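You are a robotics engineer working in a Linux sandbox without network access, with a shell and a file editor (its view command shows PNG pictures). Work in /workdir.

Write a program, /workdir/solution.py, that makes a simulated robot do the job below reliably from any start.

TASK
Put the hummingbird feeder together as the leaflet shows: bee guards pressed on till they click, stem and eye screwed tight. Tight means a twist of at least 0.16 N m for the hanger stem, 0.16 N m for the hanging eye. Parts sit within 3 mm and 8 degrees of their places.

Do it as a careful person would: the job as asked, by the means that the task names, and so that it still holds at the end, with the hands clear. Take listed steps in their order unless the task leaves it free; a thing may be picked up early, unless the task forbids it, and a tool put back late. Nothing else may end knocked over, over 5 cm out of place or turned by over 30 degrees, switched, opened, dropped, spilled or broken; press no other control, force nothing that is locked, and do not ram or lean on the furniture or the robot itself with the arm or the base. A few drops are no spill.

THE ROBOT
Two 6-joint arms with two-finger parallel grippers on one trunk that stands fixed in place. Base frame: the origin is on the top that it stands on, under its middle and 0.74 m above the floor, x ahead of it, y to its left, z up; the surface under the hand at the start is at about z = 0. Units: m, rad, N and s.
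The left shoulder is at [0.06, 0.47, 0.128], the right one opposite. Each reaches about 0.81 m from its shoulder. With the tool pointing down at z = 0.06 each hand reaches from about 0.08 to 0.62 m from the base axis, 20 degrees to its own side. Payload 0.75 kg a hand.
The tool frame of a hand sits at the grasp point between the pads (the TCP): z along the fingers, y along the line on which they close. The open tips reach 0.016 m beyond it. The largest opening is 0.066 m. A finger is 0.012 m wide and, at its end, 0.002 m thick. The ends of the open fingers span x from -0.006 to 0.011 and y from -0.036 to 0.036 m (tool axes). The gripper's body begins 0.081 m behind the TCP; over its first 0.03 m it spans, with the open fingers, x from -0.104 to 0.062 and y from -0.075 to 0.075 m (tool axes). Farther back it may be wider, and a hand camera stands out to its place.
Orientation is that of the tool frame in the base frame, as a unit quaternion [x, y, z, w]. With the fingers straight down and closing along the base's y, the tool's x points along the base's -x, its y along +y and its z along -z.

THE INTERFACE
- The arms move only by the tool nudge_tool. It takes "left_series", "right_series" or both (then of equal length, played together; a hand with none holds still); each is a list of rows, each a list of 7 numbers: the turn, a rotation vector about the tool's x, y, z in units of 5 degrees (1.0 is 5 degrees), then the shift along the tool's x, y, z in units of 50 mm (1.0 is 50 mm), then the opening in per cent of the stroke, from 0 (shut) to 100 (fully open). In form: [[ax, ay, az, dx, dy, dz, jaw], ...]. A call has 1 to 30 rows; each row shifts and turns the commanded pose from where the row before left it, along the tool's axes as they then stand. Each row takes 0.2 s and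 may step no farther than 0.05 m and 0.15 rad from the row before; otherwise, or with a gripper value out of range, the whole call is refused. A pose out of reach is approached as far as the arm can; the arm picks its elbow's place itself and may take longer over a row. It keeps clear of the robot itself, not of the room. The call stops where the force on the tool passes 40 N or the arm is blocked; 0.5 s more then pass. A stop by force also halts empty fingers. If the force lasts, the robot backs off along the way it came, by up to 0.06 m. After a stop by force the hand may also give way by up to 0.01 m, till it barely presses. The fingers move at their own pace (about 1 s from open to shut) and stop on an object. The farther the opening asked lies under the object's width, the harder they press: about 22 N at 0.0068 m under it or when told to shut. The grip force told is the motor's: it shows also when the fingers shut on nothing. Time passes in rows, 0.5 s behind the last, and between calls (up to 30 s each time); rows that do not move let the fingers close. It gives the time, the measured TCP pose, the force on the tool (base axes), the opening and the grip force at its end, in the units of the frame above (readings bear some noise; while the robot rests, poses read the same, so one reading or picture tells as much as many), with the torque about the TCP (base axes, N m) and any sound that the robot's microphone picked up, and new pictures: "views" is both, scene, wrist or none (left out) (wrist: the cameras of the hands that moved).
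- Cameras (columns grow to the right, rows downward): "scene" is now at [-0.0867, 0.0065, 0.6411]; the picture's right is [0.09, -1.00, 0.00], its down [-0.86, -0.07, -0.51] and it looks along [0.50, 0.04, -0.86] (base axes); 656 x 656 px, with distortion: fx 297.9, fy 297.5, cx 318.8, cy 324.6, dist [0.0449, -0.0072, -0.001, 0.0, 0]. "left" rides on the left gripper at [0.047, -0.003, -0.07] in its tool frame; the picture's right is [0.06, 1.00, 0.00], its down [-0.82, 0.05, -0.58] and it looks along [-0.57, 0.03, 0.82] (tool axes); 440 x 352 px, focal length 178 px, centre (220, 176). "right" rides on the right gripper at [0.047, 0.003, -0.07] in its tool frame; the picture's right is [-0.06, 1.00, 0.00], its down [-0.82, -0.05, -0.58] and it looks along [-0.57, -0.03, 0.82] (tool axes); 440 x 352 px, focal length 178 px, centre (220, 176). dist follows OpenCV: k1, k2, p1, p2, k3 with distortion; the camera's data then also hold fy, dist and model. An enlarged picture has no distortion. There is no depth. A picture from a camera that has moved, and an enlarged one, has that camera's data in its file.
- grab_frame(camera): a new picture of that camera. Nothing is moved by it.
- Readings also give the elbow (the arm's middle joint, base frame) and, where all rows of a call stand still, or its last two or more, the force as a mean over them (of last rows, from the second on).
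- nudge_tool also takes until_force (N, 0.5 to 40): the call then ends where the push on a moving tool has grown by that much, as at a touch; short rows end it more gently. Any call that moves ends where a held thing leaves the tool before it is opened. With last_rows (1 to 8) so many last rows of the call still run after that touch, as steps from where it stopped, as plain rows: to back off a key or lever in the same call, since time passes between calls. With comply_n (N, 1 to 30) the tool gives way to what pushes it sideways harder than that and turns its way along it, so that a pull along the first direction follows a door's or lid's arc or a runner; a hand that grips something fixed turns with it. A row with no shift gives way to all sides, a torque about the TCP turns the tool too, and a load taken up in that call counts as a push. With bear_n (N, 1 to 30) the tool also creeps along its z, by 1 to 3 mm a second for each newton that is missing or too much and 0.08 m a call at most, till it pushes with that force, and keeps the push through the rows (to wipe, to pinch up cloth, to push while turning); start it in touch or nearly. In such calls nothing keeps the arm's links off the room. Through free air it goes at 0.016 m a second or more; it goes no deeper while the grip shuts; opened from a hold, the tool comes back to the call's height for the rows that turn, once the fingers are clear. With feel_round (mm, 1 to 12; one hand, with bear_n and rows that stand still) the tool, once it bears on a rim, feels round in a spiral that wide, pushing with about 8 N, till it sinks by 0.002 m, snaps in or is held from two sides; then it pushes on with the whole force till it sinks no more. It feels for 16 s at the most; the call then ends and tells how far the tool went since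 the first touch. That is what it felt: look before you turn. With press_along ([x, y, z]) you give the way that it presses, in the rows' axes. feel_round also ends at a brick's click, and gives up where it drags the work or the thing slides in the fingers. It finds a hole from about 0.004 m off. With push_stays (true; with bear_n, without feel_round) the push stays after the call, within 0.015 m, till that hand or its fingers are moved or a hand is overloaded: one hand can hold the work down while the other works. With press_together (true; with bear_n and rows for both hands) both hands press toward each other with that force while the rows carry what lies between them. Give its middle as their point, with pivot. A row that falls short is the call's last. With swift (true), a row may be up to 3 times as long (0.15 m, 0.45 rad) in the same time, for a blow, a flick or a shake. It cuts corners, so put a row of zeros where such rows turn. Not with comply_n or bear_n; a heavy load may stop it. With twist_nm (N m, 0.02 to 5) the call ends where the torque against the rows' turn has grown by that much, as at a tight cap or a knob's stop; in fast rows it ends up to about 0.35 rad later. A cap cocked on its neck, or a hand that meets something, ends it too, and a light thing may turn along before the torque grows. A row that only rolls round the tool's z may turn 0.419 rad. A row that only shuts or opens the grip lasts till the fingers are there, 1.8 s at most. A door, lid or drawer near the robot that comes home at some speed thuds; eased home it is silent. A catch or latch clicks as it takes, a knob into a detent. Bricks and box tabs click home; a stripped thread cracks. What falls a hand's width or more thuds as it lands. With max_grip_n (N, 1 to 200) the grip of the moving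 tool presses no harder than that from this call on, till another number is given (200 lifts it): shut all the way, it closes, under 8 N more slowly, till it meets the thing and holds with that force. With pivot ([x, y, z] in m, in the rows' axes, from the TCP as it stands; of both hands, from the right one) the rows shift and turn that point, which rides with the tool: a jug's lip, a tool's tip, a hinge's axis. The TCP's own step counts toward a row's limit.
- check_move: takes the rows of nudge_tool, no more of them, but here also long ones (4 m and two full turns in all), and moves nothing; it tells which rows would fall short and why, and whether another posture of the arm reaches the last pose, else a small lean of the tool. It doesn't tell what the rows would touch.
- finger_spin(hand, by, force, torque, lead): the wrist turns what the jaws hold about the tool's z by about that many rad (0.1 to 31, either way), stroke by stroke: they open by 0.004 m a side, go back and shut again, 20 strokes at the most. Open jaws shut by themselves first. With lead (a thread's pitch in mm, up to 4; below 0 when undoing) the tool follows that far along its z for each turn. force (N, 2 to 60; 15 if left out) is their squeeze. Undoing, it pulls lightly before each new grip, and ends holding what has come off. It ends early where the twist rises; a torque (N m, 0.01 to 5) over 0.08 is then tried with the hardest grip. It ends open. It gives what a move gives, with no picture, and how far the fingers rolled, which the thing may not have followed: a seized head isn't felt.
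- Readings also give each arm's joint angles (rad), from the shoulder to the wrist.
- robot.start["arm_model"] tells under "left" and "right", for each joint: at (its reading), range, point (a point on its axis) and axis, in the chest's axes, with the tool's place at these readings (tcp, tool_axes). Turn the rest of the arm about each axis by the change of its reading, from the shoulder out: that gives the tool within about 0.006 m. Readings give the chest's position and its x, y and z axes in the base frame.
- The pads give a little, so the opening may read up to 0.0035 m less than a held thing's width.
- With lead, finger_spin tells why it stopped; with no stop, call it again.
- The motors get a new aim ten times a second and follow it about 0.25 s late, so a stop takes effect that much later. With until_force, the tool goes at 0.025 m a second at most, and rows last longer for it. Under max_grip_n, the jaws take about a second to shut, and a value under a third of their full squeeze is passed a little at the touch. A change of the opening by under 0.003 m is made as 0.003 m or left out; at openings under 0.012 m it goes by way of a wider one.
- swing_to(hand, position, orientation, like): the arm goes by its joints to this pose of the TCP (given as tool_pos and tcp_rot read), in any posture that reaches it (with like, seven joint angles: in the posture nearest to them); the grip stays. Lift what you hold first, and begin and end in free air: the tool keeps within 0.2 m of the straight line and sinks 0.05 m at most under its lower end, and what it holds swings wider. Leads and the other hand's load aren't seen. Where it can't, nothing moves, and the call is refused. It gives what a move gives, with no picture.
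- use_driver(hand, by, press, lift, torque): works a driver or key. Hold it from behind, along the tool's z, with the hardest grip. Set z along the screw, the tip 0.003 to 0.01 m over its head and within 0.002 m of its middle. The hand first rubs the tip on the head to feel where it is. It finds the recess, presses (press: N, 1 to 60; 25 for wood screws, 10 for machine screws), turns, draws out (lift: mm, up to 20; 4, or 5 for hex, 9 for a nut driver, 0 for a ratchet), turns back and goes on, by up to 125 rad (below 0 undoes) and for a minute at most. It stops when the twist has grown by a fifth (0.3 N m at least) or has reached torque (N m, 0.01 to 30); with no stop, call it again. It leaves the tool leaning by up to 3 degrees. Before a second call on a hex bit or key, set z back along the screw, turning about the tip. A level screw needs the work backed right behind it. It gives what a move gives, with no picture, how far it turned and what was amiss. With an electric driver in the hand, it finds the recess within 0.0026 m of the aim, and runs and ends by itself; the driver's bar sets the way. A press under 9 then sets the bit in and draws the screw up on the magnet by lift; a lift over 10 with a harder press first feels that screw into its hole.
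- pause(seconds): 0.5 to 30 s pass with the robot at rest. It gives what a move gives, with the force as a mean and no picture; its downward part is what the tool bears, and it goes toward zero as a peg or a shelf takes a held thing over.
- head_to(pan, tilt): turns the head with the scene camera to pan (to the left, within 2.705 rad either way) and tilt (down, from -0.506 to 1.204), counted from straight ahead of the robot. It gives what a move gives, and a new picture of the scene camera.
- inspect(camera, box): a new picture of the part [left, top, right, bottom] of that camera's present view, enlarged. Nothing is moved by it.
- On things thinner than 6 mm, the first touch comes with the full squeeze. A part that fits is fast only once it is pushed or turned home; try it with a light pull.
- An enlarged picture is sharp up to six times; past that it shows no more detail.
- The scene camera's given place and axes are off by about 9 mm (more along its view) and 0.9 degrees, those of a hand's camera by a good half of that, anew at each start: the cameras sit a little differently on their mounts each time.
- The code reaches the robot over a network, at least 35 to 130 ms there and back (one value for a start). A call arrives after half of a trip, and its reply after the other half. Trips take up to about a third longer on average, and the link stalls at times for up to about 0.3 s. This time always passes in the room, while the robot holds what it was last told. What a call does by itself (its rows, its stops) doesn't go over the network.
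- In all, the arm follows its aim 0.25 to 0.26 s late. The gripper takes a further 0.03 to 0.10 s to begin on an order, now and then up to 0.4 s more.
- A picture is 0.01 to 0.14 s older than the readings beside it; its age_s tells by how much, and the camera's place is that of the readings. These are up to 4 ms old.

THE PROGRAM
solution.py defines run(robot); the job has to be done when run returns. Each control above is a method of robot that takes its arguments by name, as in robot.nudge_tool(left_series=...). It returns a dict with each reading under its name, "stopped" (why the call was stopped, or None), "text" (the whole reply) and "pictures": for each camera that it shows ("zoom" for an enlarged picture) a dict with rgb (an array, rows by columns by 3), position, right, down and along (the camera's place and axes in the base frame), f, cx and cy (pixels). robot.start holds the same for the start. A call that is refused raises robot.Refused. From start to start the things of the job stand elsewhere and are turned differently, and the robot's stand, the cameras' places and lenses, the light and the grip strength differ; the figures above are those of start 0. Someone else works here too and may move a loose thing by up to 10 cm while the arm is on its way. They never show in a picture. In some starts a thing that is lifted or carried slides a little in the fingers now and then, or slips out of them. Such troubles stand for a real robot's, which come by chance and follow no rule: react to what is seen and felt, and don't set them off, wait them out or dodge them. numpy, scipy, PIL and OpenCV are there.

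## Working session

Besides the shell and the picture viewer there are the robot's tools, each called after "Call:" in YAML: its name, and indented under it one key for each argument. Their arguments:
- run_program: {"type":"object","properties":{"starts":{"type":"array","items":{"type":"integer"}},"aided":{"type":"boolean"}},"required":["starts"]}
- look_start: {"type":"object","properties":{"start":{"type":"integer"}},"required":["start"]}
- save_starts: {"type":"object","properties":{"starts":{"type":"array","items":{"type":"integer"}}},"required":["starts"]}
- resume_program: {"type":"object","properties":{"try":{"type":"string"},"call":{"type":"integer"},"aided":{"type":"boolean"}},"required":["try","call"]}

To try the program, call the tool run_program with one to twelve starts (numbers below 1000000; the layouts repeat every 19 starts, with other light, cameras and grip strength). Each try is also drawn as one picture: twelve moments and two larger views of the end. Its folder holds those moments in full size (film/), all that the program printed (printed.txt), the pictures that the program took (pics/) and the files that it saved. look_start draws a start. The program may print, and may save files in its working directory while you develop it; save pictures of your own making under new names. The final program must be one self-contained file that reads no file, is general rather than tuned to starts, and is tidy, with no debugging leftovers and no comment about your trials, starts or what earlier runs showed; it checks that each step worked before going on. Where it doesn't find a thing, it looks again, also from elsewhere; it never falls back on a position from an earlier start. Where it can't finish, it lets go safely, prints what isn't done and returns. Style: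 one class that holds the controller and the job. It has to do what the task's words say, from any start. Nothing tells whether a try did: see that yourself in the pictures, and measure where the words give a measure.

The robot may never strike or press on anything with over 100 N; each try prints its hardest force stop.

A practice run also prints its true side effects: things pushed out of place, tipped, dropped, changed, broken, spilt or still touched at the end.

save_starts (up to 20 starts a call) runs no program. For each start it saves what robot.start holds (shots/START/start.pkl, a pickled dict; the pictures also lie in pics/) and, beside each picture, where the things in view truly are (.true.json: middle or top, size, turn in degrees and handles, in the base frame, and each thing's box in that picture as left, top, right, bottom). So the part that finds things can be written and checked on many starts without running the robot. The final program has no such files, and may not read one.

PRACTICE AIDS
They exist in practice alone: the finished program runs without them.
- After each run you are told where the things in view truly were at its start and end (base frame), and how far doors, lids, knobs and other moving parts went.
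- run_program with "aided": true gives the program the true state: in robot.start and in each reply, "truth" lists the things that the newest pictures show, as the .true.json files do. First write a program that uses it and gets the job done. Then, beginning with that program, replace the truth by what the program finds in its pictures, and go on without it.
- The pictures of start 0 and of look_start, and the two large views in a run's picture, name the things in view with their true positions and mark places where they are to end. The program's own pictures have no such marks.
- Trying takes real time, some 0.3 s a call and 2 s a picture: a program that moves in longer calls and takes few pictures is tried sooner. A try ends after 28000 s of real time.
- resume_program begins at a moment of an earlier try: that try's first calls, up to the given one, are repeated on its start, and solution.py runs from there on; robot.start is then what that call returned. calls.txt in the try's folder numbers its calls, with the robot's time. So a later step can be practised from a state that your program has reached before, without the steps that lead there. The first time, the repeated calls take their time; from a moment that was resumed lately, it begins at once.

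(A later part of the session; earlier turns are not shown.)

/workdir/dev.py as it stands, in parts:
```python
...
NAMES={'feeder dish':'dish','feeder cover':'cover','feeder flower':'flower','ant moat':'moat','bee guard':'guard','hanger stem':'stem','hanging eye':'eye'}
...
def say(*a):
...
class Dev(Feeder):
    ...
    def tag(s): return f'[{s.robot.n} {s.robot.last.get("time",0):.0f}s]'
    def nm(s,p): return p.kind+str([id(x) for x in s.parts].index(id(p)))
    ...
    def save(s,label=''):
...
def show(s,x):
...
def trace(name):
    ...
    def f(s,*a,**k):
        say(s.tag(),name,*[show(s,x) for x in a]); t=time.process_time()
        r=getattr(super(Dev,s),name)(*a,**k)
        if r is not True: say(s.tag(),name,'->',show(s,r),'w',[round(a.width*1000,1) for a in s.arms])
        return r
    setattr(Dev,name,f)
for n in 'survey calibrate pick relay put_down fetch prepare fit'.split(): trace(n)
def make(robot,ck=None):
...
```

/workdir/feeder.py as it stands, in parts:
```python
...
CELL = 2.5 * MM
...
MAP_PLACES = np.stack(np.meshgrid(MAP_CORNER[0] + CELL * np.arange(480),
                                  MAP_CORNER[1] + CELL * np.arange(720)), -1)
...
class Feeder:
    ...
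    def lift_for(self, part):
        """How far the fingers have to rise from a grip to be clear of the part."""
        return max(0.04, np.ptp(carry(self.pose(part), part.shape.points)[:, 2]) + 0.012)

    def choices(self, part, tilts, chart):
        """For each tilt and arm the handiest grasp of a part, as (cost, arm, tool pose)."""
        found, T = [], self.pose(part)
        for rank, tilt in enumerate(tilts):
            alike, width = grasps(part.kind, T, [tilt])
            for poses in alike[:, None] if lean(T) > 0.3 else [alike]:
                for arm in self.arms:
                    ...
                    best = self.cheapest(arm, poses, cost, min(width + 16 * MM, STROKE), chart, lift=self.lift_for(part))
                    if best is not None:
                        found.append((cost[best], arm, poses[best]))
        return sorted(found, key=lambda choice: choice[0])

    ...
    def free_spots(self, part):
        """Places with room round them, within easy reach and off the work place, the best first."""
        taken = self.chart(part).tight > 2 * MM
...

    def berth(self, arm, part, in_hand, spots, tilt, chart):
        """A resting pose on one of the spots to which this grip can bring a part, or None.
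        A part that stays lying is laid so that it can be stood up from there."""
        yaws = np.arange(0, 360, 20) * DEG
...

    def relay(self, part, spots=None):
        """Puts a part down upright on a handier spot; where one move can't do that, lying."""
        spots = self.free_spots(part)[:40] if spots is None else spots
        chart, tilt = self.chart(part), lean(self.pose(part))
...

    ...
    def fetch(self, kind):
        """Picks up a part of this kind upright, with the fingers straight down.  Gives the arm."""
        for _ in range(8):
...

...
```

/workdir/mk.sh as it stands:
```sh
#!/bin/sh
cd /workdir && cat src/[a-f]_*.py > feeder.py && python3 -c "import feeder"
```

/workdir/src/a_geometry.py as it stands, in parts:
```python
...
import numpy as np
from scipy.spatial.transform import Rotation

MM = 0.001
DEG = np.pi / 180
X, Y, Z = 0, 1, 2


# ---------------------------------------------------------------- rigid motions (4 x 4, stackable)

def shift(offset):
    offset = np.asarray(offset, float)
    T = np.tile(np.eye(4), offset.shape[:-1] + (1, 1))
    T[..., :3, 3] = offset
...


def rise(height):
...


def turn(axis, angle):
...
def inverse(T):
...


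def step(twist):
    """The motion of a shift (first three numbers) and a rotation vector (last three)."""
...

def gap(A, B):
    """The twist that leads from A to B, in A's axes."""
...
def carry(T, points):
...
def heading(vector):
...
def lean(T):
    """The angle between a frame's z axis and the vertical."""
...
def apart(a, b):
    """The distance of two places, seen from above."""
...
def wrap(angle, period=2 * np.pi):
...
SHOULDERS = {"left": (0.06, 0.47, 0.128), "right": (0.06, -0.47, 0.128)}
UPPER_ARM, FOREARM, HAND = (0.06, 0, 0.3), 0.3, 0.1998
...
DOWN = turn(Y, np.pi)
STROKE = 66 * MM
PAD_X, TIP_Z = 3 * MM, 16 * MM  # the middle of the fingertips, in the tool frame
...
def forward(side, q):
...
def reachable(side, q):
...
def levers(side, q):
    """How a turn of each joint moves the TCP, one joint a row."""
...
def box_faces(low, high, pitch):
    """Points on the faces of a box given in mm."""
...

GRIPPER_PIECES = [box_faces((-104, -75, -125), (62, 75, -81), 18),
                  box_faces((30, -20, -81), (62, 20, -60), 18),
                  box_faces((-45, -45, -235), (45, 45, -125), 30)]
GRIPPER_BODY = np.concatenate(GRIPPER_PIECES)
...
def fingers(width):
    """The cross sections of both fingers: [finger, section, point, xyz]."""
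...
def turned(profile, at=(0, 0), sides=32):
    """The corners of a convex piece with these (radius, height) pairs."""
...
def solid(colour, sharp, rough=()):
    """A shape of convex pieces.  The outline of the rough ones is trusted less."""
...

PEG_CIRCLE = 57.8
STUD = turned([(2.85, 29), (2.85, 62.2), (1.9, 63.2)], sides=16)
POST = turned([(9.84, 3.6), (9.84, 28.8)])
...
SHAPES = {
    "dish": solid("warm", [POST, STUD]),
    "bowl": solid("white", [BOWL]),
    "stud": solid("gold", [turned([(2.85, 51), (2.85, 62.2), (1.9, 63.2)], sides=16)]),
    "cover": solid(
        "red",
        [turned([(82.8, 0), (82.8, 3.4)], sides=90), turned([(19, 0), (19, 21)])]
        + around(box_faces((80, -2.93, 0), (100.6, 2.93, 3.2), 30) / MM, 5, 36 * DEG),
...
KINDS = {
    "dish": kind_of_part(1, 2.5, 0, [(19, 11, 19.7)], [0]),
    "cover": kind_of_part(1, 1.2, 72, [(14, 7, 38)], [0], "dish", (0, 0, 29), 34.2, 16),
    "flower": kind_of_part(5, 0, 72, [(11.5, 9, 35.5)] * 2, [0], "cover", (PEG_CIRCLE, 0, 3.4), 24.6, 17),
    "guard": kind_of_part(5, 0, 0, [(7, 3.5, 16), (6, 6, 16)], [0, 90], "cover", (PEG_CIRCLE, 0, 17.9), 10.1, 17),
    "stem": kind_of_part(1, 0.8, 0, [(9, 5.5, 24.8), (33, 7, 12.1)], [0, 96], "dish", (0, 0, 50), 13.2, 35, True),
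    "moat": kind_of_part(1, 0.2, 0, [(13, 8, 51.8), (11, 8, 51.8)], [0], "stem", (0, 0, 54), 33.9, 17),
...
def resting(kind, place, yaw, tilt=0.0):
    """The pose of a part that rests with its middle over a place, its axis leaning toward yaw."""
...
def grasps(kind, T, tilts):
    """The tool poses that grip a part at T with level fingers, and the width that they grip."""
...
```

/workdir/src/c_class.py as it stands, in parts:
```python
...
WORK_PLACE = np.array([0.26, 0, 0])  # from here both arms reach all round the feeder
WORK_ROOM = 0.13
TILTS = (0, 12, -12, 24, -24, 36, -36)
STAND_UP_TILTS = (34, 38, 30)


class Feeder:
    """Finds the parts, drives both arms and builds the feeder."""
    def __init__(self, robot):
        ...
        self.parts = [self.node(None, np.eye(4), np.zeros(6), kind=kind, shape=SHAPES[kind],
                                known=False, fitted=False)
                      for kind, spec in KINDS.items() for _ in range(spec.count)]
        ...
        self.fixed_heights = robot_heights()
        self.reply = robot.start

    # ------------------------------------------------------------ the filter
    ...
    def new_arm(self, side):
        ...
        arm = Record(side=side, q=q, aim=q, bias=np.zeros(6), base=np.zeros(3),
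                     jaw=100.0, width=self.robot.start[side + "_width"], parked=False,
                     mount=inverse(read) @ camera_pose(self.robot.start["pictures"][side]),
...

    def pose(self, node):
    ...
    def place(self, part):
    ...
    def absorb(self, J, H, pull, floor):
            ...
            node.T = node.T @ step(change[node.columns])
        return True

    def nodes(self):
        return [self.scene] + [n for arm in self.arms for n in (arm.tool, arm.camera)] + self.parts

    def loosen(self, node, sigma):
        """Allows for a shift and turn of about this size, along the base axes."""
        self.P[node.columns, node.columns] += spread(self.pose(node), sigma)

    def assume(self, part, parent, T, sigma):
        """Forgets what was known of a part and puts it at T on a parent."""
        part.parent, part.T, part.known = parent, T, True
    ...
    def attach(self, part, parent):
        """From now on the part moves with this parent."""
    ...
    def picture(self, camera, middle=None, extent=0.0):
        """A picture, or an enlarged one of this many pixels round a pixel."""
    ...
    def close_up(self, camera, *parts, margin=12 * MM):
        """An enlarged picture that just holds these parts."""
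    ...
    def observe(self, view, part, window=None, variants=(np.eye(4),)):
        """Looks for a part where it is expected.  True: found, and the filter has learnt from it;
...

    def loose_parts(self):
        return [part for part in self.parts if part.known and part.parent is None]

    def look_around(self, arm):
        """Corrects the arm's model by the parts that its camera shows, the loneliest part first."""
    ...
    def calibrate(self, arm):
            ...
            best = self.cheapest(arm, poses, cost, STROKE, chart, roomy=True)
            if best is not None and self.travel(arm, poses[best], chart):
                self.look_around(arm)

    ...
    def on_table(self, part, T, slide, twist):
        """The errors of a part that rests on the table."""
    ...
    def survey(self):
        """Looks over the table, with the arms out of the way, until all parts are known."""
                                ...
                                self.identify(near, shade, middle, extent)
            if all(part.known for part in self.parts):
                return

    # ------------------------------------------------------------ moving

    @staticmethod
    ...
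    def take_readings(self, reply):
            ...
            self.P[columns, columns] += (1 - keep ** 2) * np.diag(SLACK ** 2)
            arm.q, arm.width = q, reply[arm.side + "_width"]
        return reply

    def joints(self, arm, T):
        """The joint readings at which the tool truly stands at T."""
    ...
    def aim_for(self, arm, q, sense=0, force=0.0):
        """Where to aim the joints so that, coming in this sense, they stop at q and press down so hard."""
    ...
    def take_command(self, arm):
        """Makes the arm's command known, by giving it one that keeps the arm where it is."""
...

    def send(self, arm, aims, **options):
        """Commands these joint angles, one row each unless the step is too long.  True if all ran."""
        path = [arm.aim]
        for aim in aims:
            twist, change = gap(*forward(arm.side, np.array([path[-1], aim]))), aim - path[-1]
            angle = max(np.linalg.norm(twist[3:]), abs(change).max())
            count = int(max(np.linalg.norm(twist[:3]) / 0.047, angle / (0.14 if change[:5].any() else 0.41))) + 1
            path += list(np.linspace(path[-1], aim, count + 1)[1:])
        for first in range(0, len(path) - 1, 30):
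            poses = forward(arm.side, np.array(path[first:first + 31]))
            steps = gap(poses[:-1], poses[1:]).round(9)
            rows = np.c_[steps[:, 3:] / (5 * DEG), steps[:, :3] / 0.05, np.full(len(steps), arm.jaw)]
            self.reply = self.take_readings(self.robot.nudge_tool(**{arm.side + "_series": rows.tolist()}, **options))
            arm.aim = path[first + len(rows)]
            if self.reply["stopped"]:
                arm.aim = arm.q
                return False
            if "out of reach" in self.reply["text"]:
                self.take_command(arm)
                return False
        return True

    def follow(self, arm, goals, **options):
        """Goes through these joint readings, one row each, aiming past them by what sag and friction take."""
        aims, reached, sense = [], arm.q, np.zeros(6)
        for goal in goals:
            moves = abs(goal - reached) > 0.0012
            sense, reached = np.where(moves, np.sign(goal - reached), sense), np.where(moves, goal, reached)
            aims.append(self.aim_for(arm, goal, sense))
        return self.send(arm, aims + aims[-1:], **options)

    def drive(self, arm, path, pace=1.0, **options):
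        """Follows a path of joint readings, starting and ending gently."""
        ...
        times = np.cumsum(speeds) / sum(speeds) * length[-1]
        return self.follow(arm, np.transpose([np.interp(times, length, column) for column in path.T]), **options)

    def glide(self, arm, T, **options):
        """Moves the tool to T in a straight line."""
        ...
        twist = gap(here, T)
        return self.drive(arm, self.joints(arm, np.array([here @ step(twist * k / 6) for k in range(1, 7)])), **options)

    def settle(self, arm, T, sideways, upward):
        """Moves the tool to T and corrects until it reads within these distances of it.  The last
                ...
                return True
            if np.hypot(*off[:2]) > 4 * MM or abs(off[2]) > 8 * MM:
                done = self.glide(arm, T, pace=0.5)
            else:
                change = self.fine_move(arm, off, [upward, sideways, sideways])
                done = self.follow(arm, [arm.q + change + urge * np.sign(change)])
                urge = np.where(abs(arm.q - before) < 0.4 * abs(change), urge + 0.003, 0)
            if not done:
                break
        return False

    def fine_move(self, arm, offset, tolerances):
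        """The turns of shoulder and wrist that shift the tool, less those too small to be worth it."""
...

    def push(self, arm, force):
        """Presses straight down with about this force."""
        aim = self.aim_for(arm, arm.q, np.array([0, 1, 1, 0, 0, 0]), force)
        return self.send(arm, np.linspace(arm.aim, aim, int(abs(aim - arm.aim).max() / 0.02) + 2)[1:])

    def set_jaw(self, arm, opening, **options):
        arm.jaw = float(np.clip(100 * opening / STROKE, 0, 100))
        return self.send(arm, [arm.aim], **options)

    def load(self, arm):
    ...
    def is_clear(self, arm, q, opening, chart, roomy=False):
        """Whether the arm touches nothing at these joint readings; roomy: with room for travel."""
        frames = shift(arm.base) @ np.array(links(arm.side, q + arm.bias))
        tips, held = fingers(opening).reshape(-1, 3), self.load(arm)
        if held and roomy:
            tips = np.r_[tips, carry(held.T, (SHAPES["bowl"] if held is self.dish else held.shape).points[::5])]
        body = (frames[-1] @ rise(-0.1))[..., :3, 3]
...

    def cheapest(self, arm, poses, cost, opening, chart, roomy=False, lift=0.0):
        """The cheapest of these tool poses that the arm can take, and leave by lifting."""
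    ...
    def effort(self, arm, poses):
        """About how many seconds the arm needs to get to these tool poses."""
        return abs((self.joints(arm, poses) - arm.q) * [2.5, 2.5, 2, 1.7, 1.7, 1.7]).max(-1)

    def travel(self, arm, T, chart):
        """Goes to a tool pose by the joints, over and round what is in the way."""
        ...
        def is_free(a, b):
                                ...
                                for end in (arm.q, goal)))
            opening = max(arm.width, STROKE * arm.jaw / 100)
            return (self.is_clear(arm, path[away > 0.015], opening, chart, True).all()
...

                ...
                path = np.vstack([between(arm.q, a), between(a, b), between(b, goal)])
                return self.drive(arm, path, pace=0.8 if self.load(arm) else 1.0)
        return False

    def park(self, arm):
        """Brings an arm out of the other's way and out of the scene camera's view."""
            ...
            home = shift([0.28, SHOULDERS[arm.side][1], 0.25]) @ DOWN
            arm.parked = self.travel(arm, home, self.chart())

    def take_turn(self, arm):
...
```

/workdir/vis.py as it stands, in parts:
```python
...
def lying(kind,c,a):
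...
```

View /workdir/v/a.png

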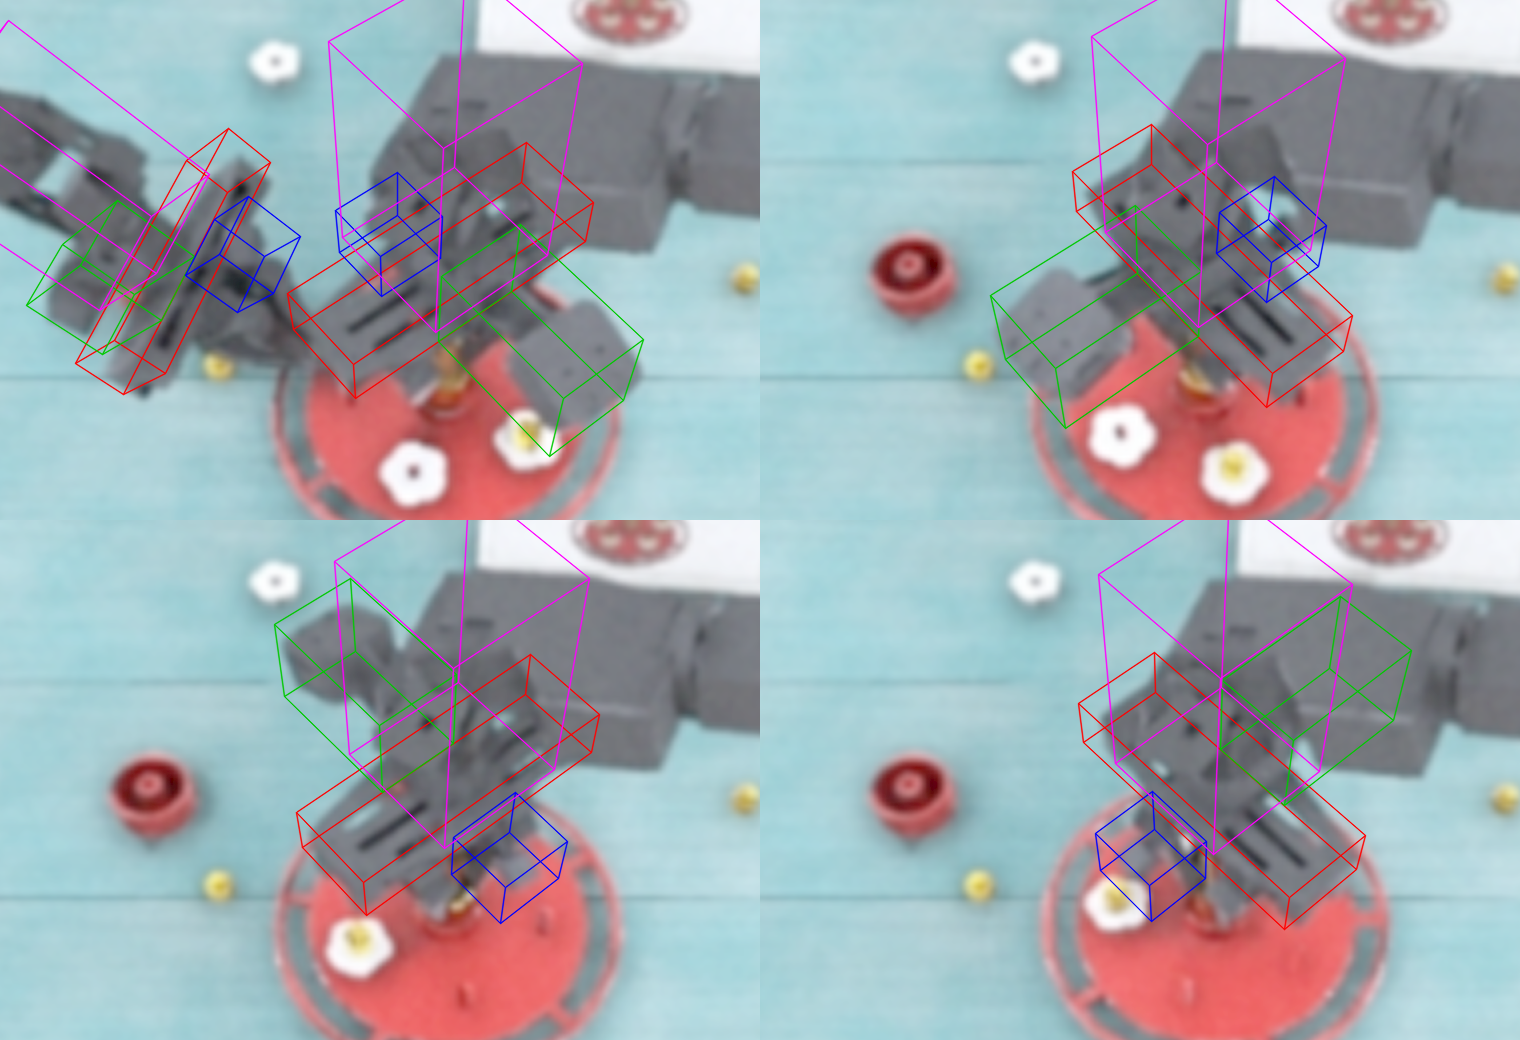

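```bash
cd /workdir && cp -r src src_old1 && python3 - <<'E'
import re
def sub(path, old, new):
    s=open(path).read(); assert s.count(old)==1,(path,old,s.count(old)); open(path,'w').write(s.replace(old,new))
A='src/a_geometry.py'
sub(A,'''GRIPPER_PIECES = [box_faces((-104, -75, -125), (62, 75, -81), 18),
                  box_faces((30, -20, -81), (62, 20, -60), 18),
                  box_faces((-45, -45, -235), (45, 45, -125), 30)]''','''GRIPPER_PIECES = [box_faces((-28, -75, -112), (32, 75, -81), 18),
                  box_faces((-106, -25, -135), (62, 25, -81), 18),
                  box_faces((30, -20, -81), (62, 20, -60), 18),
                  box_faces((-45, -45, -235), (45, 45, -112), 30)]''')
sub(A,'''from scipy.spatial.transform import Rotation
''','''from scipy.spatial.distance import cdist
from scipy.spatial.transform import Rotation
''')
sub(A,'''X, Y, Z = 0, 1, 2

''','''X, Y, Z = 0, 1, 2


def require(condition, trouble):
    if not condition:
        raise RuntimeError(trouble)

''')
sub(A,'''    "stud": solid("gold", [turned([(2.85, 51), (2.85, 62.2), (1.9, 63.2)], sides=16)]),
''','''    "stud": solid("gold", [turned([(2.85, 52.5), (2.85, 62.2), (1.9, 63.2)], sides=16)]),
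    "tip": solid("gold", [turned([(2.83, 78.5), (2.83, 86.9), (1.9, 87.9)], sides=16)]),
''')
sub(A,'turned([(19, 0), (19, 21)])','turned([(19, 0), (19, 23)])')
sub(A,'"dish", (0, 0, 50), 13.2, 35, True)','"dish", (0, 0, 52), 11.2, 35, True)')
sub(A,'''PEG_CIRCLE = 57.8
''','''PEG_CIRCLE, DECK = 57.8, 3.4  # where the cover's pegs stand
''')
sub(A,'(PEG_CIRCLE, 0, 3.4), 24.6','(PEG_CIRCLE, 0, DECK), 24.6')
E
cat > src/d_job.py <<'E'

    # ------------------------------------------------------------ picking up and putting down

    def lift_for(self, part):
        """How far the fingers have to rise from a grip to be clear of the part."""
        return max(0.04, np.ptp(carry(self.pose(part), part.shape.points)[:, 2]) + 0.012)

    def choices(self, part, tilts, chart):
        """For each tilt and arm the handiest grasp of a part, as (cost, arm, tool pose)."""
        found, T = [], self.pose(part)
        for rank, tilt in enumerate(tilts):
            alike, width = grasps(part.kind, T, [tilt])
            for poses in alike[:, None] if lean(T) > 0.3 else [alike]:
                for arm in self.arms:
                    stretch = apart(poses[:, :3, 3] - HAND * poses[:, :3, 2], SHOULDERS[arm.side])
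                    cost = self.effort(arm, poses) + 40 * np.maximum(stretch - 0.52, 0) + 2 * arm.parked + 3 * rank
                    best = self.cheapest(arm, poses, cost, width + 16 * MM, chart, lift=self.lift_for(part))
                    if best is not None:
                        found.append((cost[best], arm, poses[best]))
        return sorted(found, key=lambda choice: choice[0])

    def pick(self, arm, part, grasp):
        """Grips and lifts a part."""
        self.take_turn(arm)
        hold, lift = inverse(self.pose(part)) @ grasp, rise(self.lift_for(part))
        width = grasps(part.kind, self.pose(part), [0])[1]
        arm.opening = STROKE
        self.travel(arm, lift @ grasp, self.chart())
        self.loosen(part, self.on_table(part, self.pose(part), 1.5 * MM, 2 * DEG))
        for _ in range(3):
            part.known = bool(self.observe(self.picture(arm.camera), part))
            require(part.known, f"the {part.kind} isn't where it was seen")
            grasp = self.pose(part) @ hold
            if apart(self.pose(arm.tool)[:3, 3], grasp[:3, 3]) < 5 * MM:
                break
            self.glide(arm, lift @ grasp)
        arm.opening = width + 16 * MM
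        self.settle(arm, grasp, 1.5 * MM, 1.5 * MM)
        self.grip(arm, part, width)
        self.look_at_load(arm)
        self.glide(arm, rise(0.04) @ self.pose(arm.tool), pace=0.6)

    def grip(self, arm, part, width):
        self.set_jaw(arm, 0)
        if not -5.5 * MM < arm.width - width < 2.5 * MM:
            part.known = part.fitted
            raise RuntimeError(f"the fingers have missed the {part.kind}")
        self.attach(part, arm.tool)
        part.T = shift([0, -carry(part.T, part.shape.middle[None])[0, 1], 0]) @ part.T
        self.loosen(part, [0.7 * MM, 0.7 * MM, 0.2 * MM, 0.7 * DEG, 0.7 * DEG, 4 * DEG])

    def let_go(self, arm, opening):
        """Takes the push off and opens the fingers."""
        arm.opening = opening
        self.send(arm, [self.aim_for(arm, arm.q)] * 3)

    def look_at_load(self, arm, view=None):
        """Finds the held part in the fingers, also if it has slid in them."""
        part = self.load(arm)
        view = view or self.close_up(arm.camera, part, margin=7 * MM)
        if self.observe(view, part) is False:
            self.loosen(part, [3 * MM] * 3 + [6 * DEG] * 3)
            return self.observe(view, part)
        return True

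    def free_spots(self, part):
        """Places with room round them, within easy reach and off the work place, the best first."""
        taken = self.chart(part).tight > 2 * MM
        room = cv2.distanceTransform((~taken).astype(np.uint8), cv2.DIST_L2, 5) * CELL
        spots, room = MAP_PLACES[::10, ::10].reshape(-1, 2), room[::10, ::10].ravel()
        stretch = np.minimum(*(apart(spots, shoulder) for shoulder in SHOULDERS.values()))
        need = max(0.04, self.bulk(part).radius + 0.01)
        good = ((room > need) & (abs(stretch - 0.37) < 0.13) & (spots[:, 0] > 0.1) & (abs(spots[:, 1]) < 0.5)
                & (apart(spots, WORK_PLACE) > WORK_ROOM + 0.01 + need))
        cost = apart(spots, self.place(part)) + 0.5 * apart(spots, WORK_PLACE) - 6 * np.minimum(room, need + 0.04)
        return np.c_[spots, np.zeros(len(spots))][good][np.argsort(cost[good])][:40]

    def berth(self, arm, part, in_hand, spots, tilt, chart):
        """A resting pose on one of the spots to which this grip can bring a part, or None.
        A part that stays lying is laid so that it can be stood up from there."""
        yaws = np.arange(0, 360, 20) * DEG
        for spot in spots:
            rests = resting(part.kind, spot, yaws, tilt)
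            if tilt:
                rests = np.concatenate([rests, rests @ turn(Z, np.pi)])
            poses = rests @ inverse(in_hand)
            q = self.joints(arm, poses)
            cost = self.effort(arm, poses) + 2 * abs(q[:, 3]) + 8 * np.maximum(0.8 - q[:, 4], 0)
            cost[poses[:, 2, 2] > -0.2] = np.inf
            for k in np.flatnonzero(np.isfinite(cost) & reachable(arm.side, q)) if tilt else ():
                next_grasps = grasps(part.kind, rests[k], STAND_UP_TILTS[:1])[0][:1]
                if all(self.cheapest(other, next_grasps, np.zeros(1), STROKE, chart, lift=0.04) is None
                       for other in self.arms):
                    cost[k] = np.inf
            best = self.cheapest(arm, poses, cost, STROKE, chart, lift=0.05)
            if best is not None:
                return rests[best]
        return None

    def relay(self, part, spots=None):
        """Puts a part down upright on a handier spot; where one move can't do that, lying.
        False if there is no way to."""
        spots = self.free_spots(part) if spots is None else spots
        chart, tilt = self.chart(part), lean(self.pose(part))
        ways = [(0.0, TILTS)] if tilt < 0.3 else [(0.0, STAND_UP_TILTS), (tilt, TILTS)]
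        for goal, tilts in ways:
            for _, arm, grasp in self.choices(part, tilts, chart):
                rest = self.berth(arm, part, inverse(grasp) @ self.pose(part), spots, goal, chart)
                if rest is not None:
                    self.pick(arm, part, grasp)
                    self.put_down(arm, part, rest)
                    return True
        return False

    def put_down(self, arm, part, rest):
        self.travel(arm, rise(0.04) @ rest @ inverse(part.T), self.chart())
        self.loosen(part, SLIDE)
        self.look_at_load(arm)
        goal = rest @ inverse(part.T)
        self.glide(arm, rise(6 * MM) @ goal, pace=0.6)
        self.glide(arm, rise(-2.5 * MM) @ goal, pace=0.3)
        rest = shift(np.r_[(self.pose(part) - rest)[:2, 3], 0]) @ rest
        self.assume(part, None, rest, self.on_table(part, rest, 2 * MM, 3 * DEG))
        self.let_go(arm, arm.width + 24 * MM)
        self.glide(arm, rise(0.05) @ goal, pace=0.6)

    def fetch(self, kind):
        """Picks up a part of this kind upright, with the fingers straight down.  Gives the arm."""
        for _ in range(6):
            parts = [part for part in self.loose_parts() if part.kind == kind]
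            direct = [choice + (part,) for part in parts if lean(self.pose(part)) < 0.3
                      for choice in self.choices(part, [0], self.chart(part))]
            if direct:
                _, arm, grasp, part = min(direct, key=lambda choice: choice[0])
                self.pick(arm, part, grasp)
                return arm
            neighbours = [other for other in self.loose_parts() if other.kind != kind and not other.fitted
                          and any(apart(self.place(other), self.place(part)) < 0.1 for part in parts)]
            if not any(self.relay(part) for part in parts + neighbours):
                break
        raise RuntimeError(f"no {kind} can be gripped")
E
cat > src/e_fit.py <<'E'

    # ------------------------------------------------------------ fitting

    def free_seats(self, kind):
        """The part that bears this kind of part, and the poses on it that are still free."""
        spec = KINDS[kind]
        base = next(part for part in self.parts if part.kind == spec.base)
        seats = turn(Z, np.arange(spec.count) * 72 * DEG) @ shift(np.array(spec.seat) * MM)
        for part in self.parts:
            if part.kind == kind and part.fitted:
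                seats = seats[apart(seats[:, :3, 3], part.seat[:3, 3]) > 0.02]
        yaws = np.arange(0, 360, 72 if kind == "flower" else 15) * DEG
        return base, (seats[:, None] @ turn(Z, yaws)).reshape(-1, 4, 4)

    def choose_seat(self, arm, part, chart):
        """Takes the handiest seat for the held part: near the arm, with the cover in the hand camera's view."""
        base, seats = self.free_seats(part.kind)
        spec, poses = KINDS[part.kind], self.pose(base) @ seats @ inverse(part.T)
        cost = self.effort(arm, poses) + 30 * apart(poses[:, :3, 3], SHOULDERS[arm.side])
        if spec.count > 1:
            cost += 2.5 * abs(wrap(heading(poses[:, :3, 0]) - heading(poses[:, :3, 3] - self.place(base))))
        if spec.threaded:
            cost += 3 * abs(self.joints(arm, poses)[:, 5] + 2.5)
        best = self.cheapest(arm, poses, cost, arm.width + 16 * MM, chart, lift=(spec.entry + spec.hover) * MM)
        require(best is not None, f"this arm can't bring the {part.kind} to its place")
        part.bearer, part.seat = base, seats[best]

    def off_seat(self, part):
        """A part's pose as seen from its seat."""
        return inverse(self.pose(part.bearer) @ part.seat) @ self.pose(part)

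    def tool_at(self, part, height):
        """The tool pose that holds the gripped part so high over its seat."""
        return self.pose(part.bearer) @ part.seat @ rise(height) @ inverse(part.T)

    def take_aim(self, arm, part):
        """Looks at the held part and at the feeder below it."""
        if part is self.cover:
            view = self.close_up(self.scene, self.cover, self.dish)
            require(self.observe(view, self.cover), "the cover isn't seen in the hand")
            self.dish.known = self.observe(view, self.dish) is not False
            require(self.dish.known, "the dish isn't where it was seen")
            return
        view = self.close_up(arm.camera, self.cover)
        self.cover.known = bool(self.observe(view, self.cover))
        require(self.cover.known, "the feeder isn't where it was seen")
        self.loosen(part, SLIDE)
        require(self.look_at_load(arm, view if part.kind == "stem" else None), f"the {part.kind} isn't seen in the hand")
        for other in self.parts:
            if other.fitted and (other is part.bearer is not self.cover or other.kind == "flower"
                                 and apart(self.place(other), self.place(part)) < 0.02):
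                self.observe(self.close_up(arm.camera, other, margin=6 * MM), other)

    def enter(self, arm, part):
        """Lowers the held part on to its peg or rod by the shoulder alone, which keeps it in line.
        If it stands on the tip, the wrist slides it about under a light push until it drops."""
        entry = KINDS[part.kind].entry * MM
        goal = self.tool_at(part, entry)
        self.settle(arm, rise(3.5 * MM) @ goal, 1.0 * MM, 2 * MM)
        way = entry - 6 * MM - self.off_seat(part)[2, 3]
        down = np.eye(6)[1] * way / levers(arm.side, arm.q)[1, 2]
        self.follow(arm, arm.q + np.linspace(0, 1, 4)[1:, None] * down)
        for k in range(12):
            if self.off_seat(part)[2, 3] < entry - 2.3 * MM:
                return True
            spiral = 0.45 * MM * np.sqrt(k) * np.array([np.cos(2.4 * k), np.sin(2.4 * k)])
            change = self.fine_move(arm, np.r_[(goal - self.pose(arm.tool))[:2, 3] + spiral, 0], [1, 0.4 * MM, 0.4 * MM])
            aim = self.aim_for(arm, arm.q + change, np.sign(change) * 1.8 + [0, 1, 1, 0, 0, 0], 3.0)
            self.send(arm, [aim, aim])
        return False

    def fit(self, arm, part):
        """Brings the held part to its place on the feeder."""
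        spec, chart = KINDS[part.kind], self.chart()
        self.choose_seat(arm, part, chart)
        hover = (spec.entry + spec.hover) * MM
        if part is self.cover:
            aside = np.array(SHOULDERS[arm.side]) - self.place(self.dish)
            self.travel(arm, shift(0.15 * aside / np.linalg.norm(aside) * [1, 1, 0]) @ self.tool_at(part, hover), chart)
            self.loosen(part, SLIDE)
            self.look_at_load(arm)
            self.loosen(self.dish, self.on_table(self.dish, self.pose(self.dish), 1.5 * MM, 0))
            self.take_aim(arm, part)
        else:
            self.loosen(self.cover, self.on_table(self.cover, self.pose(self.cover), 0.5 * MM, 1 * DEG))
        self.travel(arm, self.tool_at(part, hover), chart)
        for _ in range(4):
            self.take_aim(arm, part)
            part.fitted = self.enter(arm, part)
            if part.fitted:
                break
            self.glide(arm, self.tool_at(part, hover), pace=0.5)
        require(part.fitted, f"the {part.kind} doesn't go on")
        self.sounds = []
        if spec.threaded:
            self.run_down(arm, part)
        else:
            self.glide(arm, self.tool_at(part, -2.5 * MM), pace=0.35)
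            require(self.off_seat(part)[2, 3] < 2.5 * MM, f"the {part.kind} doesn't go all the way down")
            if part.kind == "guard":
                self.push(arm, 15)
            part.secure = part.kind != "guard" or "snap" in self.sounds
            self.leave_on_seat(arm, part)
        self.glide(arm, rise(self.lift_for(part)) @ self.pose(arm.tool), pace=0.6)

    def leave_on_seat(self, arm, part):
        spin = heading(self.off_seat(part)[:3, 0])
        self.assume(part, part.bearer, part.seat @ turn(Z, spin), [0.5 * MM, 0.5 * MM, 0.3 * MM, 0, 0, 2 * DEG])
        self.let_go(arm, 2 * np.hypot(*part.shape.points.T[:2]).max() + 14 * MM if KINDS[part.kind].threaded
                    else arm.width + 16 * MM)
        if part is self.cover:  # from now on the cover is what shows where the feeder is
            self.attach(part, None)
            self.attach(self.dish, part)
            self.dish.shape = SHAPES["stud"]
        elif part.kind == "moat":
            part.bearer.shape = SHAPES["tip"]

    def press_home(self, guard):
        """Presses on a guard's top until it clicks."""
        poses = self.pose(guard) @ rise(guard.shape.top) @ turn(Z, np.arange(24) * 15 * DEG) @ DOWN @ shift([-PAD_X, 0, -TIP_Z])
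        chart = self.chart(guard)
        arm = min(self.arms, key=lambda arm: apart(SHOULDERS[arm.side], self.place(guard)))
        cost = abs(wrap(heading(poses[:, :3, 0]) - heading(self.place(guard) - self.place(self.cover))))
        best = self.cheapest(arm, poses, cost, STROKE, chart, lift=0.03)
        require(best is not None, "a guard is out of reach")
        hold = inverse(self.pose(guard)) @ poses[best]
        self.take_turn(arm)
        arm.opening = STROKE
        self.travel(arm, rise(0.025) @ poses[best], self.chart())
        self.track_feeder(arm, 1 * MM, 1 * DEG)
        self.set_jaw(arm, 6 * MM)
        self.settle(arm, rise(3 * MM) @ self.pose(guard) @ hold, 1 * MM, 2 * MM)
        self.glide(arm, rise(-3 * MM) @ self.pose(guard) @ hold, pace=0.3)
        self.sounds = []
        for force in (14, 20, 26):
            if "snap" not in self.sounds:
                self.push(arm, force)
        self.push(arm, 0)
        height = (self.pose(arm.tool) - self.pose(guard) @ hold)[2, 3]
        guard.secure = "snap" in self.sounds or abs(height) < 1.5 * MM
        self.glide(arm, rise(0.03) @ self.pose(arm.tool), pace=0.6)
        require(guard.secure, "a guard doesn't click")

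    # ------------------------------------------------------------ screwing

    def track_feeder(self, arm, slide, spin):
        """Finds the feeder in the hand camera after it may have shifted and turned.  Gives the turn."""
        before = self.pose(self.cover)
        self.loosen(self.cover, self.on_table(self.cover, before, slide, spin))
        turns = turn(Z, np.arange(-1, 1.01, 1 / 12) * min(3 * spin, 36 * DEG))
        self.cover.known = bool(self.observe(self.picture(arm.camera), self.cover, 3 * slide, turns))
        require(self.cover.known, "the feeder isn't where it was seen")
        return abs(gap(before, self.pose(self.cover))[5])

    def roll(self, arm, end, stride, twist):
        """Rolls the wrist clockwise up to a reading.  True if it met this twist on the way."""
        angles = np.arange(stride, max(end - arm.q[5], 2 * stride), stride)[:30]
        return not self.send(arm, arm.aim + np.outer(angles, np.eye(6)[5]), twist_nm=twist)

    def regrip(self, arm, part, rolls):
        """Takes a screw anew, with the wrist as far back as this range of rolls allows."""
        poses, width = grasps(part.kind, rise(2 * MM) @ self.pose(part), [0])
        q = self.joints(arm, poses)
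        best = np.where(q[:, 5] > rolls[0], q[:, 5], np.inf).argmin()
        self.send(arm, [np.r_[arm.aim[:5], q[best, 5]]])
        self.settle(arm, poses[best], 1.5 * MM, 1.5 * MM)
        self.grip(arm, part, width)

    def run_down(self, arm, part):
        """One stroke on the gripped screw.  True if it has come to its seat, where the feeder turns along."""
        self.push(arm, 2)
        felt = self.roll(arm, ROLLS[-1], 0.3, SEATED_TWIST)
        seen = self.track_feeder(arm, 3 * MM, 30 * DEG) > 10 * DEG
        self.leave_on_seat(arm, part)
        return felt or seen

    def steady(self, helper, arm):
        """Presses the helper's fingertips on the cover, on either side of a flower.
        Gives the range of rolls in which the other hand keeps clear of the helper."""
        holds = (turn(Z, np.arange(5) * 72 * DEG) @ shift([64 * MM, 0, DECK * MM]) @ turn(Y, 52 * DEG)
                 @ DOWN @ shift([2 * MM, 0, -TIP_Z]))
        poses, chart = self.pose(self.cover) @ holds, self.chart()
        q = self.joints(helper, poses)
        away = heading(np.array(SHOULDERS[helper.side]) - self.place(self.cover)) - np.sign(SHOULDERS[helper.side][1]) * 45 * DEG
        cost = abs(wrap(heading(-poses[:, :3, 2]) - away)) + 5 * np.maximum(0.6 - q[:, 4], 0)
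        best = self.cheapest(helper, rise(6 * MM) @ poses, cost, STROKE, chart, lift=0.02)
        require(best is not None, "the other hand can't hold the feeder")
        T = poses[best]
        tools = self.pose(arm.tool) @ turn(Z, ROLLS - arm.q[5])
        clear = np.array([cdist(carry(tool, GRIPPER_BODY), carry(T, GRIPPER_BODY)).min() > 0.022 for tool in tools])
        runs = np.split(np.arange(len(ROLLS)), np.flatnonzero(np.diff(clear)) + 1)
        rolls = ROLLS[max(runs, key=lambda run: clear[run].sum())]
        self.send(arm, [np.r_[arm.aim[:5], rolls[0]]])
        helper.opening = STROKE
        self.travel(helper, rise(0.01) @ T @ rise(-0.09), chart)
        self.glide(helper, rise(0.008) @ T, pace=0.6)
        self.glide(helper, rise(-0.004) @ T, pace=0.3)
        self.push(helper, 12)
        return rolls

    def screw_tight(self, part):
        """Runs a screw down to its seat, then tightens it while the other hand holds the feeder."""
        choices = self.choices(part, [0], self.chart(part))
        require(choices, f"the {part.kind} is out of reach")
        _, arm, grasp = choices[0]
        helper = self.arms[arm is self.arms[0]]
        self.take_turn(arm)
        arm.opening = STROKE
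        self.travel(arm, rise(self.lift_for(part)) @ grasp, self.chart())
        hold = inverse(self.pose(part)) @ grasp
        self.track_feeder(arm, 1 * MM, 1 * DEG)
        self.glide(arm, rise(4 * MM) @ self.pose(part) @ hold, pace=0.7)
        for _ in range(20):
            self.regrip(arm, part, ROLLS)
            if self.run_down(arm, part):
                break
        rolls = self.steady(helper, arm)
        for _ in range(8):
            self.track_feeder(arm, 2 * MM, 3 * DEG)
            self.regrip(arm, part, rolls)
            part.secure = self.roll(arm, rolls[-1], 0.05, TIGHT_TWIST)
            self.leave_on_seat(arm, part)
            if part.secure:
                break
        self.withdraw(helper)
        self.track_feeder(arm, 2 * MM, 3 * DEG)
        self.withdraw(arm)
        require(part.secure, f"the {part.kind} doesn't get tight")
E
cat > src/f_steps.py <<'E'

    # ------------------------------------------------------------ the job

    def withdraw(self, arm):
        """Draws the tool back along its fingers, a little upward, as far as it takes to be in the clear."""
        chart, here = self.chart(), self.pose(arm.tool)
        poses = np.array([rise(0.012) @ here @ rise(-way) for way in np.arange(0.02, 0.17, 0.02)])
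        q = self.joints(arm, poses)
        clear = self.is_clear(arm, q, arm.width, chart, True)
        self.glide(arm, rise(0.012) @ here, pace=0.5)
        self.glide(arm, poses[clear.argmax() if clear.any() else reachable(arm.side, q).sum() - 1], pace=0.7)
        self.take_command(arm)

    def free_hand(self, arm):
        """Leaves what a hand holds where it is safe, and brings the hand into the clear."""
        part = self.load(arm)
        if part and part.fitted:
            self.leave_on_seat(arm, part)
        elif part:
            self.withdraw(arm)
            tilts = sorted(np.array(KINDS[part.kind].leans) * DEG, key=lambda tilt: abs(tilt - lean(self.pose(part))))
            rests = (self.berth(arm, part, part.T, self.free_spots(part), tilt, self.chart()) for tilt in tilts)
            rest = next((rest for rest in rests if rest is not None), None)
            require(rest is not None, f"there is no place for the {part.kind}")
            self.put_down(arm, part, rest)
        else:
            self.let_go(arm, arm.width + 12 * MM)
        self.withdraw(arm)

    def attempt(self, action, *arguments):
        """Does a step; after a setback it frees the hands, looks over the table and tries another way."""
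        for self.setbacks in range(TRIES):
            try:
                if self.setbacks:
                    self.free_hands()
                    self.survey()
                return action(*arguments)
            except (RuntimeError, self.robot.Refused) as trouble:
                print("Setback:", trouble)
        raise RuntimeError("too many setbacks")

    def free_hands(self):
        for arm in sorted(self.arms, key=lambda arm: arm.opening == 0):
            if not arm.parked:
                self.free_hand(arm)

    def in_the_way(self, part):
        need = 0.19 if part is self.cover else WORK_ROOM + max(part.shape.radius - 0.018, 0)
        return apart(WORK_PLACE, self.place(part)) < need

    def set_dish(self):
        """Stands the dish on the work place, with room round it."""
        for _ in self.parts:
            blocking = [part for part in self.loose_parts() if part is not self.dish and self.in_the_way(part)]
            if not any(self.relay(part) for part in blocking):
                break
        require(not blocking, "the work place can't be cleared")
        if apart(self.place(self.dish), WORK_PLACE) > 8 * MM:
            require(self.relay(self.dish, [WORK_PLACE]), "the dish can't be moved")
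        self.dish.fitted = self.dish.secure = True

    def add(self, kind, count):
        """Sees to it that so many parts of a kind are on the feeder, and fast."""
        parts = [part for part in self.parts if part.kind == kind]
        if sum(part.fitted for part in parts) < count:
            arm = self.fetch(kind)
            self.fit(arm, self.load(arm))
        for part in parts:
            if part.fitted and not part.secure:
                self.screw_tight(part) if KINDS[kind].threaded else self.press_home(part)

    def build(self):
        try:
            for arm in self.arms:
                self.take_command(arm)
            self.attempt(self.survey)
            for arm in self.arms[::-1]:
                self.attempt(self.calibrate, arm)
            self.attempt(self.set_dish)
            for kind in list(KINDS)[1:]:
                for count in range(KINDS[kind].count):
                    self.attempt(self.add, kind, count + 1)
        except (RuntimeError, self.robot.Refused) as trouble:
            print("Giving up:", trouble)
        self.finish()

    def finish(self):
        for _ in range(3):
            try:
                self.free_hands()
                for arm in self.arms:
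                    self.park(arm)
                break
            except (RuntimeError, self.robot.Refused) as trouble:
                print("Setback:", trouble)
        missing = [part.kind for part in self.parts if not part.secure]
        print("Not done: " + ", ".join(missing) if missing else "The feeder is put together.")


def run(robot):
    Feeder(robot).build()
E
python3 - <<'E'
def sub(path, old, new, n=1):
    s=open(path).read(); assert s.count(old)==n,(path,old,s.count(old)); open(path,'w').write(s.replace(old,new))
C='/workdir/src/c_class.py'
sub(C,'''TILTS = (0, 12, -12, 24, -24, 36, -36)
STAND_UP_TILTS = (34, 38, 30)
''','''SLIDE = np.r_[[0.7 * MM] * 3, [1.2 * DEG] * 3]  # how far a part may creep in the fingers
TILTS = (0, 12, -12, 24, -24, 36, -36, 46, -46)
STAND_UP_TILTS = (34, 38, 30)
ROLLS = np.linspace(-2.75, 2.75, 56)
SEATED_TWIST, TIGHT_TWIST = 0.07, 0.23
TRIES = 6
''')
sub(C,'''known=False, fitted=False)''','''known=False, fitted=False, secure=False, bearer=None, seat=None)''')
sub(C,'''        self.reply = robot.start
''','''        self.reply, self.sounds = robot.start, []
        self.setbacks, self.dice = 0, np.random.default_rng(0)
''')
sub(C,'jaw=100.0, width=','opening=STROKE, width=')
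sub(C,'''    def loose_parts(self):''','''    def bulk(self, part):
        return SHAPES["bowl"] if part is self.dish else SHAPES[part.kind]

    def loose_parts(self):''')
sub(C,'''            if best is not None and self.travel(arm, poses[best], chart):
                self.look_around(arm)''','''            if best is not None:
                self.travel(arm, poses[best], chart)
                self.look_around(arm)''')
sub(C,'''            if all(part.known for part in self.parts):
                return

''','''            if all(part.known for part in self.parts):
                return
        raise RuntimeError("not found: " + ", ".join(part.kind for part in self.parts if not part.known))

''')
sub(C,'''            arm.q, arm.width = q, reply[arm.side + "_width"]
        return reply''','''            arm.q, arm.width = q, reply[arm.side + "_width"]
        self.sounds += str(reply.get("heard", "")).replace(",", " ").split()
        return reply''')
s=open(C).read()
a=s.index('    def send(self'); b=s.index('    def follow(self')
s=s[:a]+'''    def send(self, arm, aims, **options):
        """Commands these joint angles, one row each unless the step is too long.
        False if the twist that the options name has stopped the tool."""
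        path = [arm.aim]
        for aim in aims:
            twist, change = gap(*forward(arm.side, np.array([path[-1], aim]))), aim - path[-1]
            angle = max(np.linalg.norm(twist[3:]), abs(change).max())
            count = int(max(np.linalg.norm(twist[:3]) / 0.047, angle / (0.14 if change[:5].any() else 0.41))) + 1
            path += list(np.linspace(path[-1], aim, count + 1)[1:])
        for first in range(0, len(path) - 1, 30):
            poses = forward(arm.side, np.array(path[first:first + 31]))
            steps = gap(poses[:-1], poses[1:]).round(9)
            rows = np.c_[steps[:, 3:] / (5 * DEG), steps[:, :3] / 0.05, np.full(len(steps), min(arm.opening / STROKE, 1) * 100)]
            self.reply = self.take_readings(self.robot.nudge_tool(**{arm.side + "_series": rows.tolist()}, **options))
            stopped, short, held = self.reply["stopped"], "out of reach" in self.reply["text"], self.load(arm)
            arm.aim = arm.q if stopped else path[first + len(rows)]
            if held and (arm.width < 2 * MM or "left the tool" in str(stopped)):
                self.lose(held)
            if stopped and "twist_nm" in options and "torque" in stopped:
                return False
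            if short:
                self.take_command(arm)
            require(not stopped and not short, stopped or "a pose is out of reach")
        return True

    def lose(self, part):
        self.attach(part, part.bearer if part.fitted else None)
        part.known = part.fitted
        raise RuntimeError(f"the {part.kind} has slipped out of the fingers")

'''+s[b:]
open(C,'w').write(s)
sub(C,'''                return True
            if np.hypot(*off[:2]) > 4 * MM or abs(off[2]) > 8 * MM:
                done = self.glide(arm, T, pace=0.5)
            else:
                change = self.fine_move(arm, off, [upward, sideways, sideways])
                done = self.follow(arm, [arm.q + change + urge * np.sign(change)])
                urge = np.where(abs(arm.q - before) < 0.4 * abs(change), urge + 0.003, 0)
            if not done:
                break
        return False
''','''                break
            if np.hypot(*off[:2]) > 4 * MM or abs(off[2]) > 8 * MM:
                self.glide(arm, T, pace=0.5)
            else:
                change = self.fine_move(arm, off, [upward, sideways, sideways])
                self.follow(arm, [arm.q + change + urge * np.sign(change)])
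                urge = np.where(abs(arm.q - before) < 0.4 * abs(change), urge + 0.003, 0)
''')
sub(C,'''    def set_jaw(self, arm, opening, **options):
        arm.jaw = float(np.clip(100 * opening / STROKE, 0, 100))
        return self.send(arm, [arm.aim], **options)''','''    def set_jaw(self, arm, opening):
        arm.opening = opening
        self.send(arm, [arm.aim])''')
sub(C,'''        return self.send(arm, np.linspace(arm.aim, aim, int''','''        self.send(arm, np.linspace(arm.aim, aim, int''')
sub(C,'''    def follow(self, arm, goals, **options):''','''    def follow(self, arm, goals):''')
sub(C,'''        return self.send(arm, aims + aims[-1:], **options)''','''        self.send(arm, aims + aims[-1:])''')
sub(C,'''    def drive(self, arm, path, pace=1.0, **options):''','''    def drive(self, arm, path, pace):''')
sub(C,'''        return self.follow(arm, np.transpose([np.interp(times, length, column) for column in path.T]), **options)''','''        self.follow(arm, np.transpose([np.interp(times, length, column) for column in path.T]))''')
sub(C,'''    def glide(self, arm, T, **options):''','''    def glide(self, arm, T, pace=1.0):''')
sub(C,'''        return self.drive(arm, self.joints(arm, np.array([here @ step(twist * k / 6) for k in range(1, 7)])), **options)''','''        self.drive(arm, self.joints(arm, np.array([here @ step(twist * k / 6) for k in range(1, 7)])), pace)''')
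sub(C,'''        tips, held = fingers(opening).reshape(-1, 3), self.load(arm)''','''        tips, held = fingers(min(opening, STROKE)).reshape(-1, 3), self.load(arm)''')
sub(C,'''(SHAPES["bowl"] if held is self.dish else held.shape).points[::5]''','''self.bulk(held).points[::5]''')
sub(C,'''        """About how many seconds the arm needs to get to these tool poses."""
        return abs((self.joints(arm, poses) - arm.q) * [2.5, 2.5, 2, 1.7, 1.7, 1.7]).max(-1)''','''        """About how many seconds the arm needs to get to these tool poses; after setbacks with
        a share of chance, so that other ways get tried."""
        seconds = abs((self.joints(arm, poses) - arm.q) * [2.5, 2.5, 2, 1.7, 1.7, 1.7]).max(-1)
        return seconds + 4 * max(self.setbacks - 1, 0) * self.dice.random(len(poses))''')
sub(C,'''            opening = max(arm.width, STROKE * arm.jaw / 100)''','''            opening = max(arm.width, arm.opening)''')
sub(C,'''                return self.drive(arm, path, pace=0.8 if self.load(arm) else 1.0)
        return False''','''                return self.drive(arm, path, pace=0.8 if self.load(arm) else 1.0)
        raise RuntimeError("there is no free way")''')
sub(C,'''            arm.parked = self.travel(arm, home, self.chart())''','''            self.travel(arm, home, self.chart())
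            arm.parked = True''')
D='/workdir/dev.py'
s=open(D).read()
a=s.index('    def follow(s'); b=s.index('    def fine_move')
s=s[:a]+'''    def follow(s,arm,goals):
        super().follow(arm,goals)
        e=(forward(arm.side,arm.q)-forward(arm.side,goals[-1]))[:3,3]*1000
        if s.VERB>0: say(s.tag(),'  go',arm.side[0],len(goals),np.round(s.pose(arm.tool)[:3,3]*1000).astype(int),'e',np.round(e,1),'dq',np.round((arm.q-goals[-1])*1000).astype(int),'F',s.reply.get(arm.side+'_contact_force'))
    def enter(s,arm,part):
        n=s.robot.n; r=super().enter(arm,part)
        say(s.tag(),'enter',s.nm(part),r,'off',s.off_seat(part)[:3,3]*1000,'entry',KINDS[part.kind].entry,'calls',s.robot.n-n); return r
    def roll(s,arm,end,stride,twist):
        q=arm.q[5]; r=super().roll(arm,end,stride,twist); p=s.load(arm)
        say(s.tag(),'roll %.2f -> %.2f'%(q,arm.q[5]),r,'T',s.reply[arm.side+'_ft_torque'][2],'F',s.reply['left_contact_force'],s.reply['right_contact_force'],'w',arm.width,'off',s.off_seat(p)[:3,3]*1000,s.reply['stopped']); return r
    def track_feeder(s,*a):
        r=super().track_feeder(*a)
        say(s.tag(),'track %.1f'%(r/DEG),*[(k,t['centre'],t['yaw'],t['tilt']) for k in ('cover','stem','eye') for t in s.robot.last.get('truth',[]) if NAMES.get(t['name'])==k and t['centre'][2]>0.04]); return r
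    def attempt(s,action,*a):
        s.save(action.__name__+str([show(s,x) for x in a])); return super().attempt(action,*a)
    def free_hands(s):
        say(s.tag(),'FREE HANDS'); return super().free_hands()
'''+s[b:]
s=s.replace('''        r=getattr(super(Dev,s),name)(*a,**k)
        if r is not True:''','''        try: r=getattr(super(Dev,s),name)(*a,**k)
        except Exception as e: say(s.tag(),name,'RAISED',repr(e)); raise
        if r is not True and r is not None:''')
s=s.replace("'survey calibrate pick relay put_down fetch prepare fit'","'survey calibrate pick relay put_down fetch set_dish fit screw_tight steady press_home withdraw finish'")
s+='''
def rest(s,kind,count=1):
    """The job from this step on."""
    try:
        for k in list(KINDS)[list(KINDS).index(kind):]:
            for c in range(count if k==kind else 1,KINDS[k].count+1): s.attempt(s.add,k,c)
    except RuntimeError as e: print('Giving up',e)
    s.finish()
'''
open(D,'w').write(s)
E
./mk.sh && python3 -m pyflakes feeder.py 2>&1 | head; cat > solution.py <<'E'
import sys; sys.path.insert(0,'/workdir')
from dev import *
def run(robot):
    make(robot).build()
E
rm -rf runs/00[7-9]_* runs/01[0-2]_*
```

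```text
python3.13: No module named pyflakes
```

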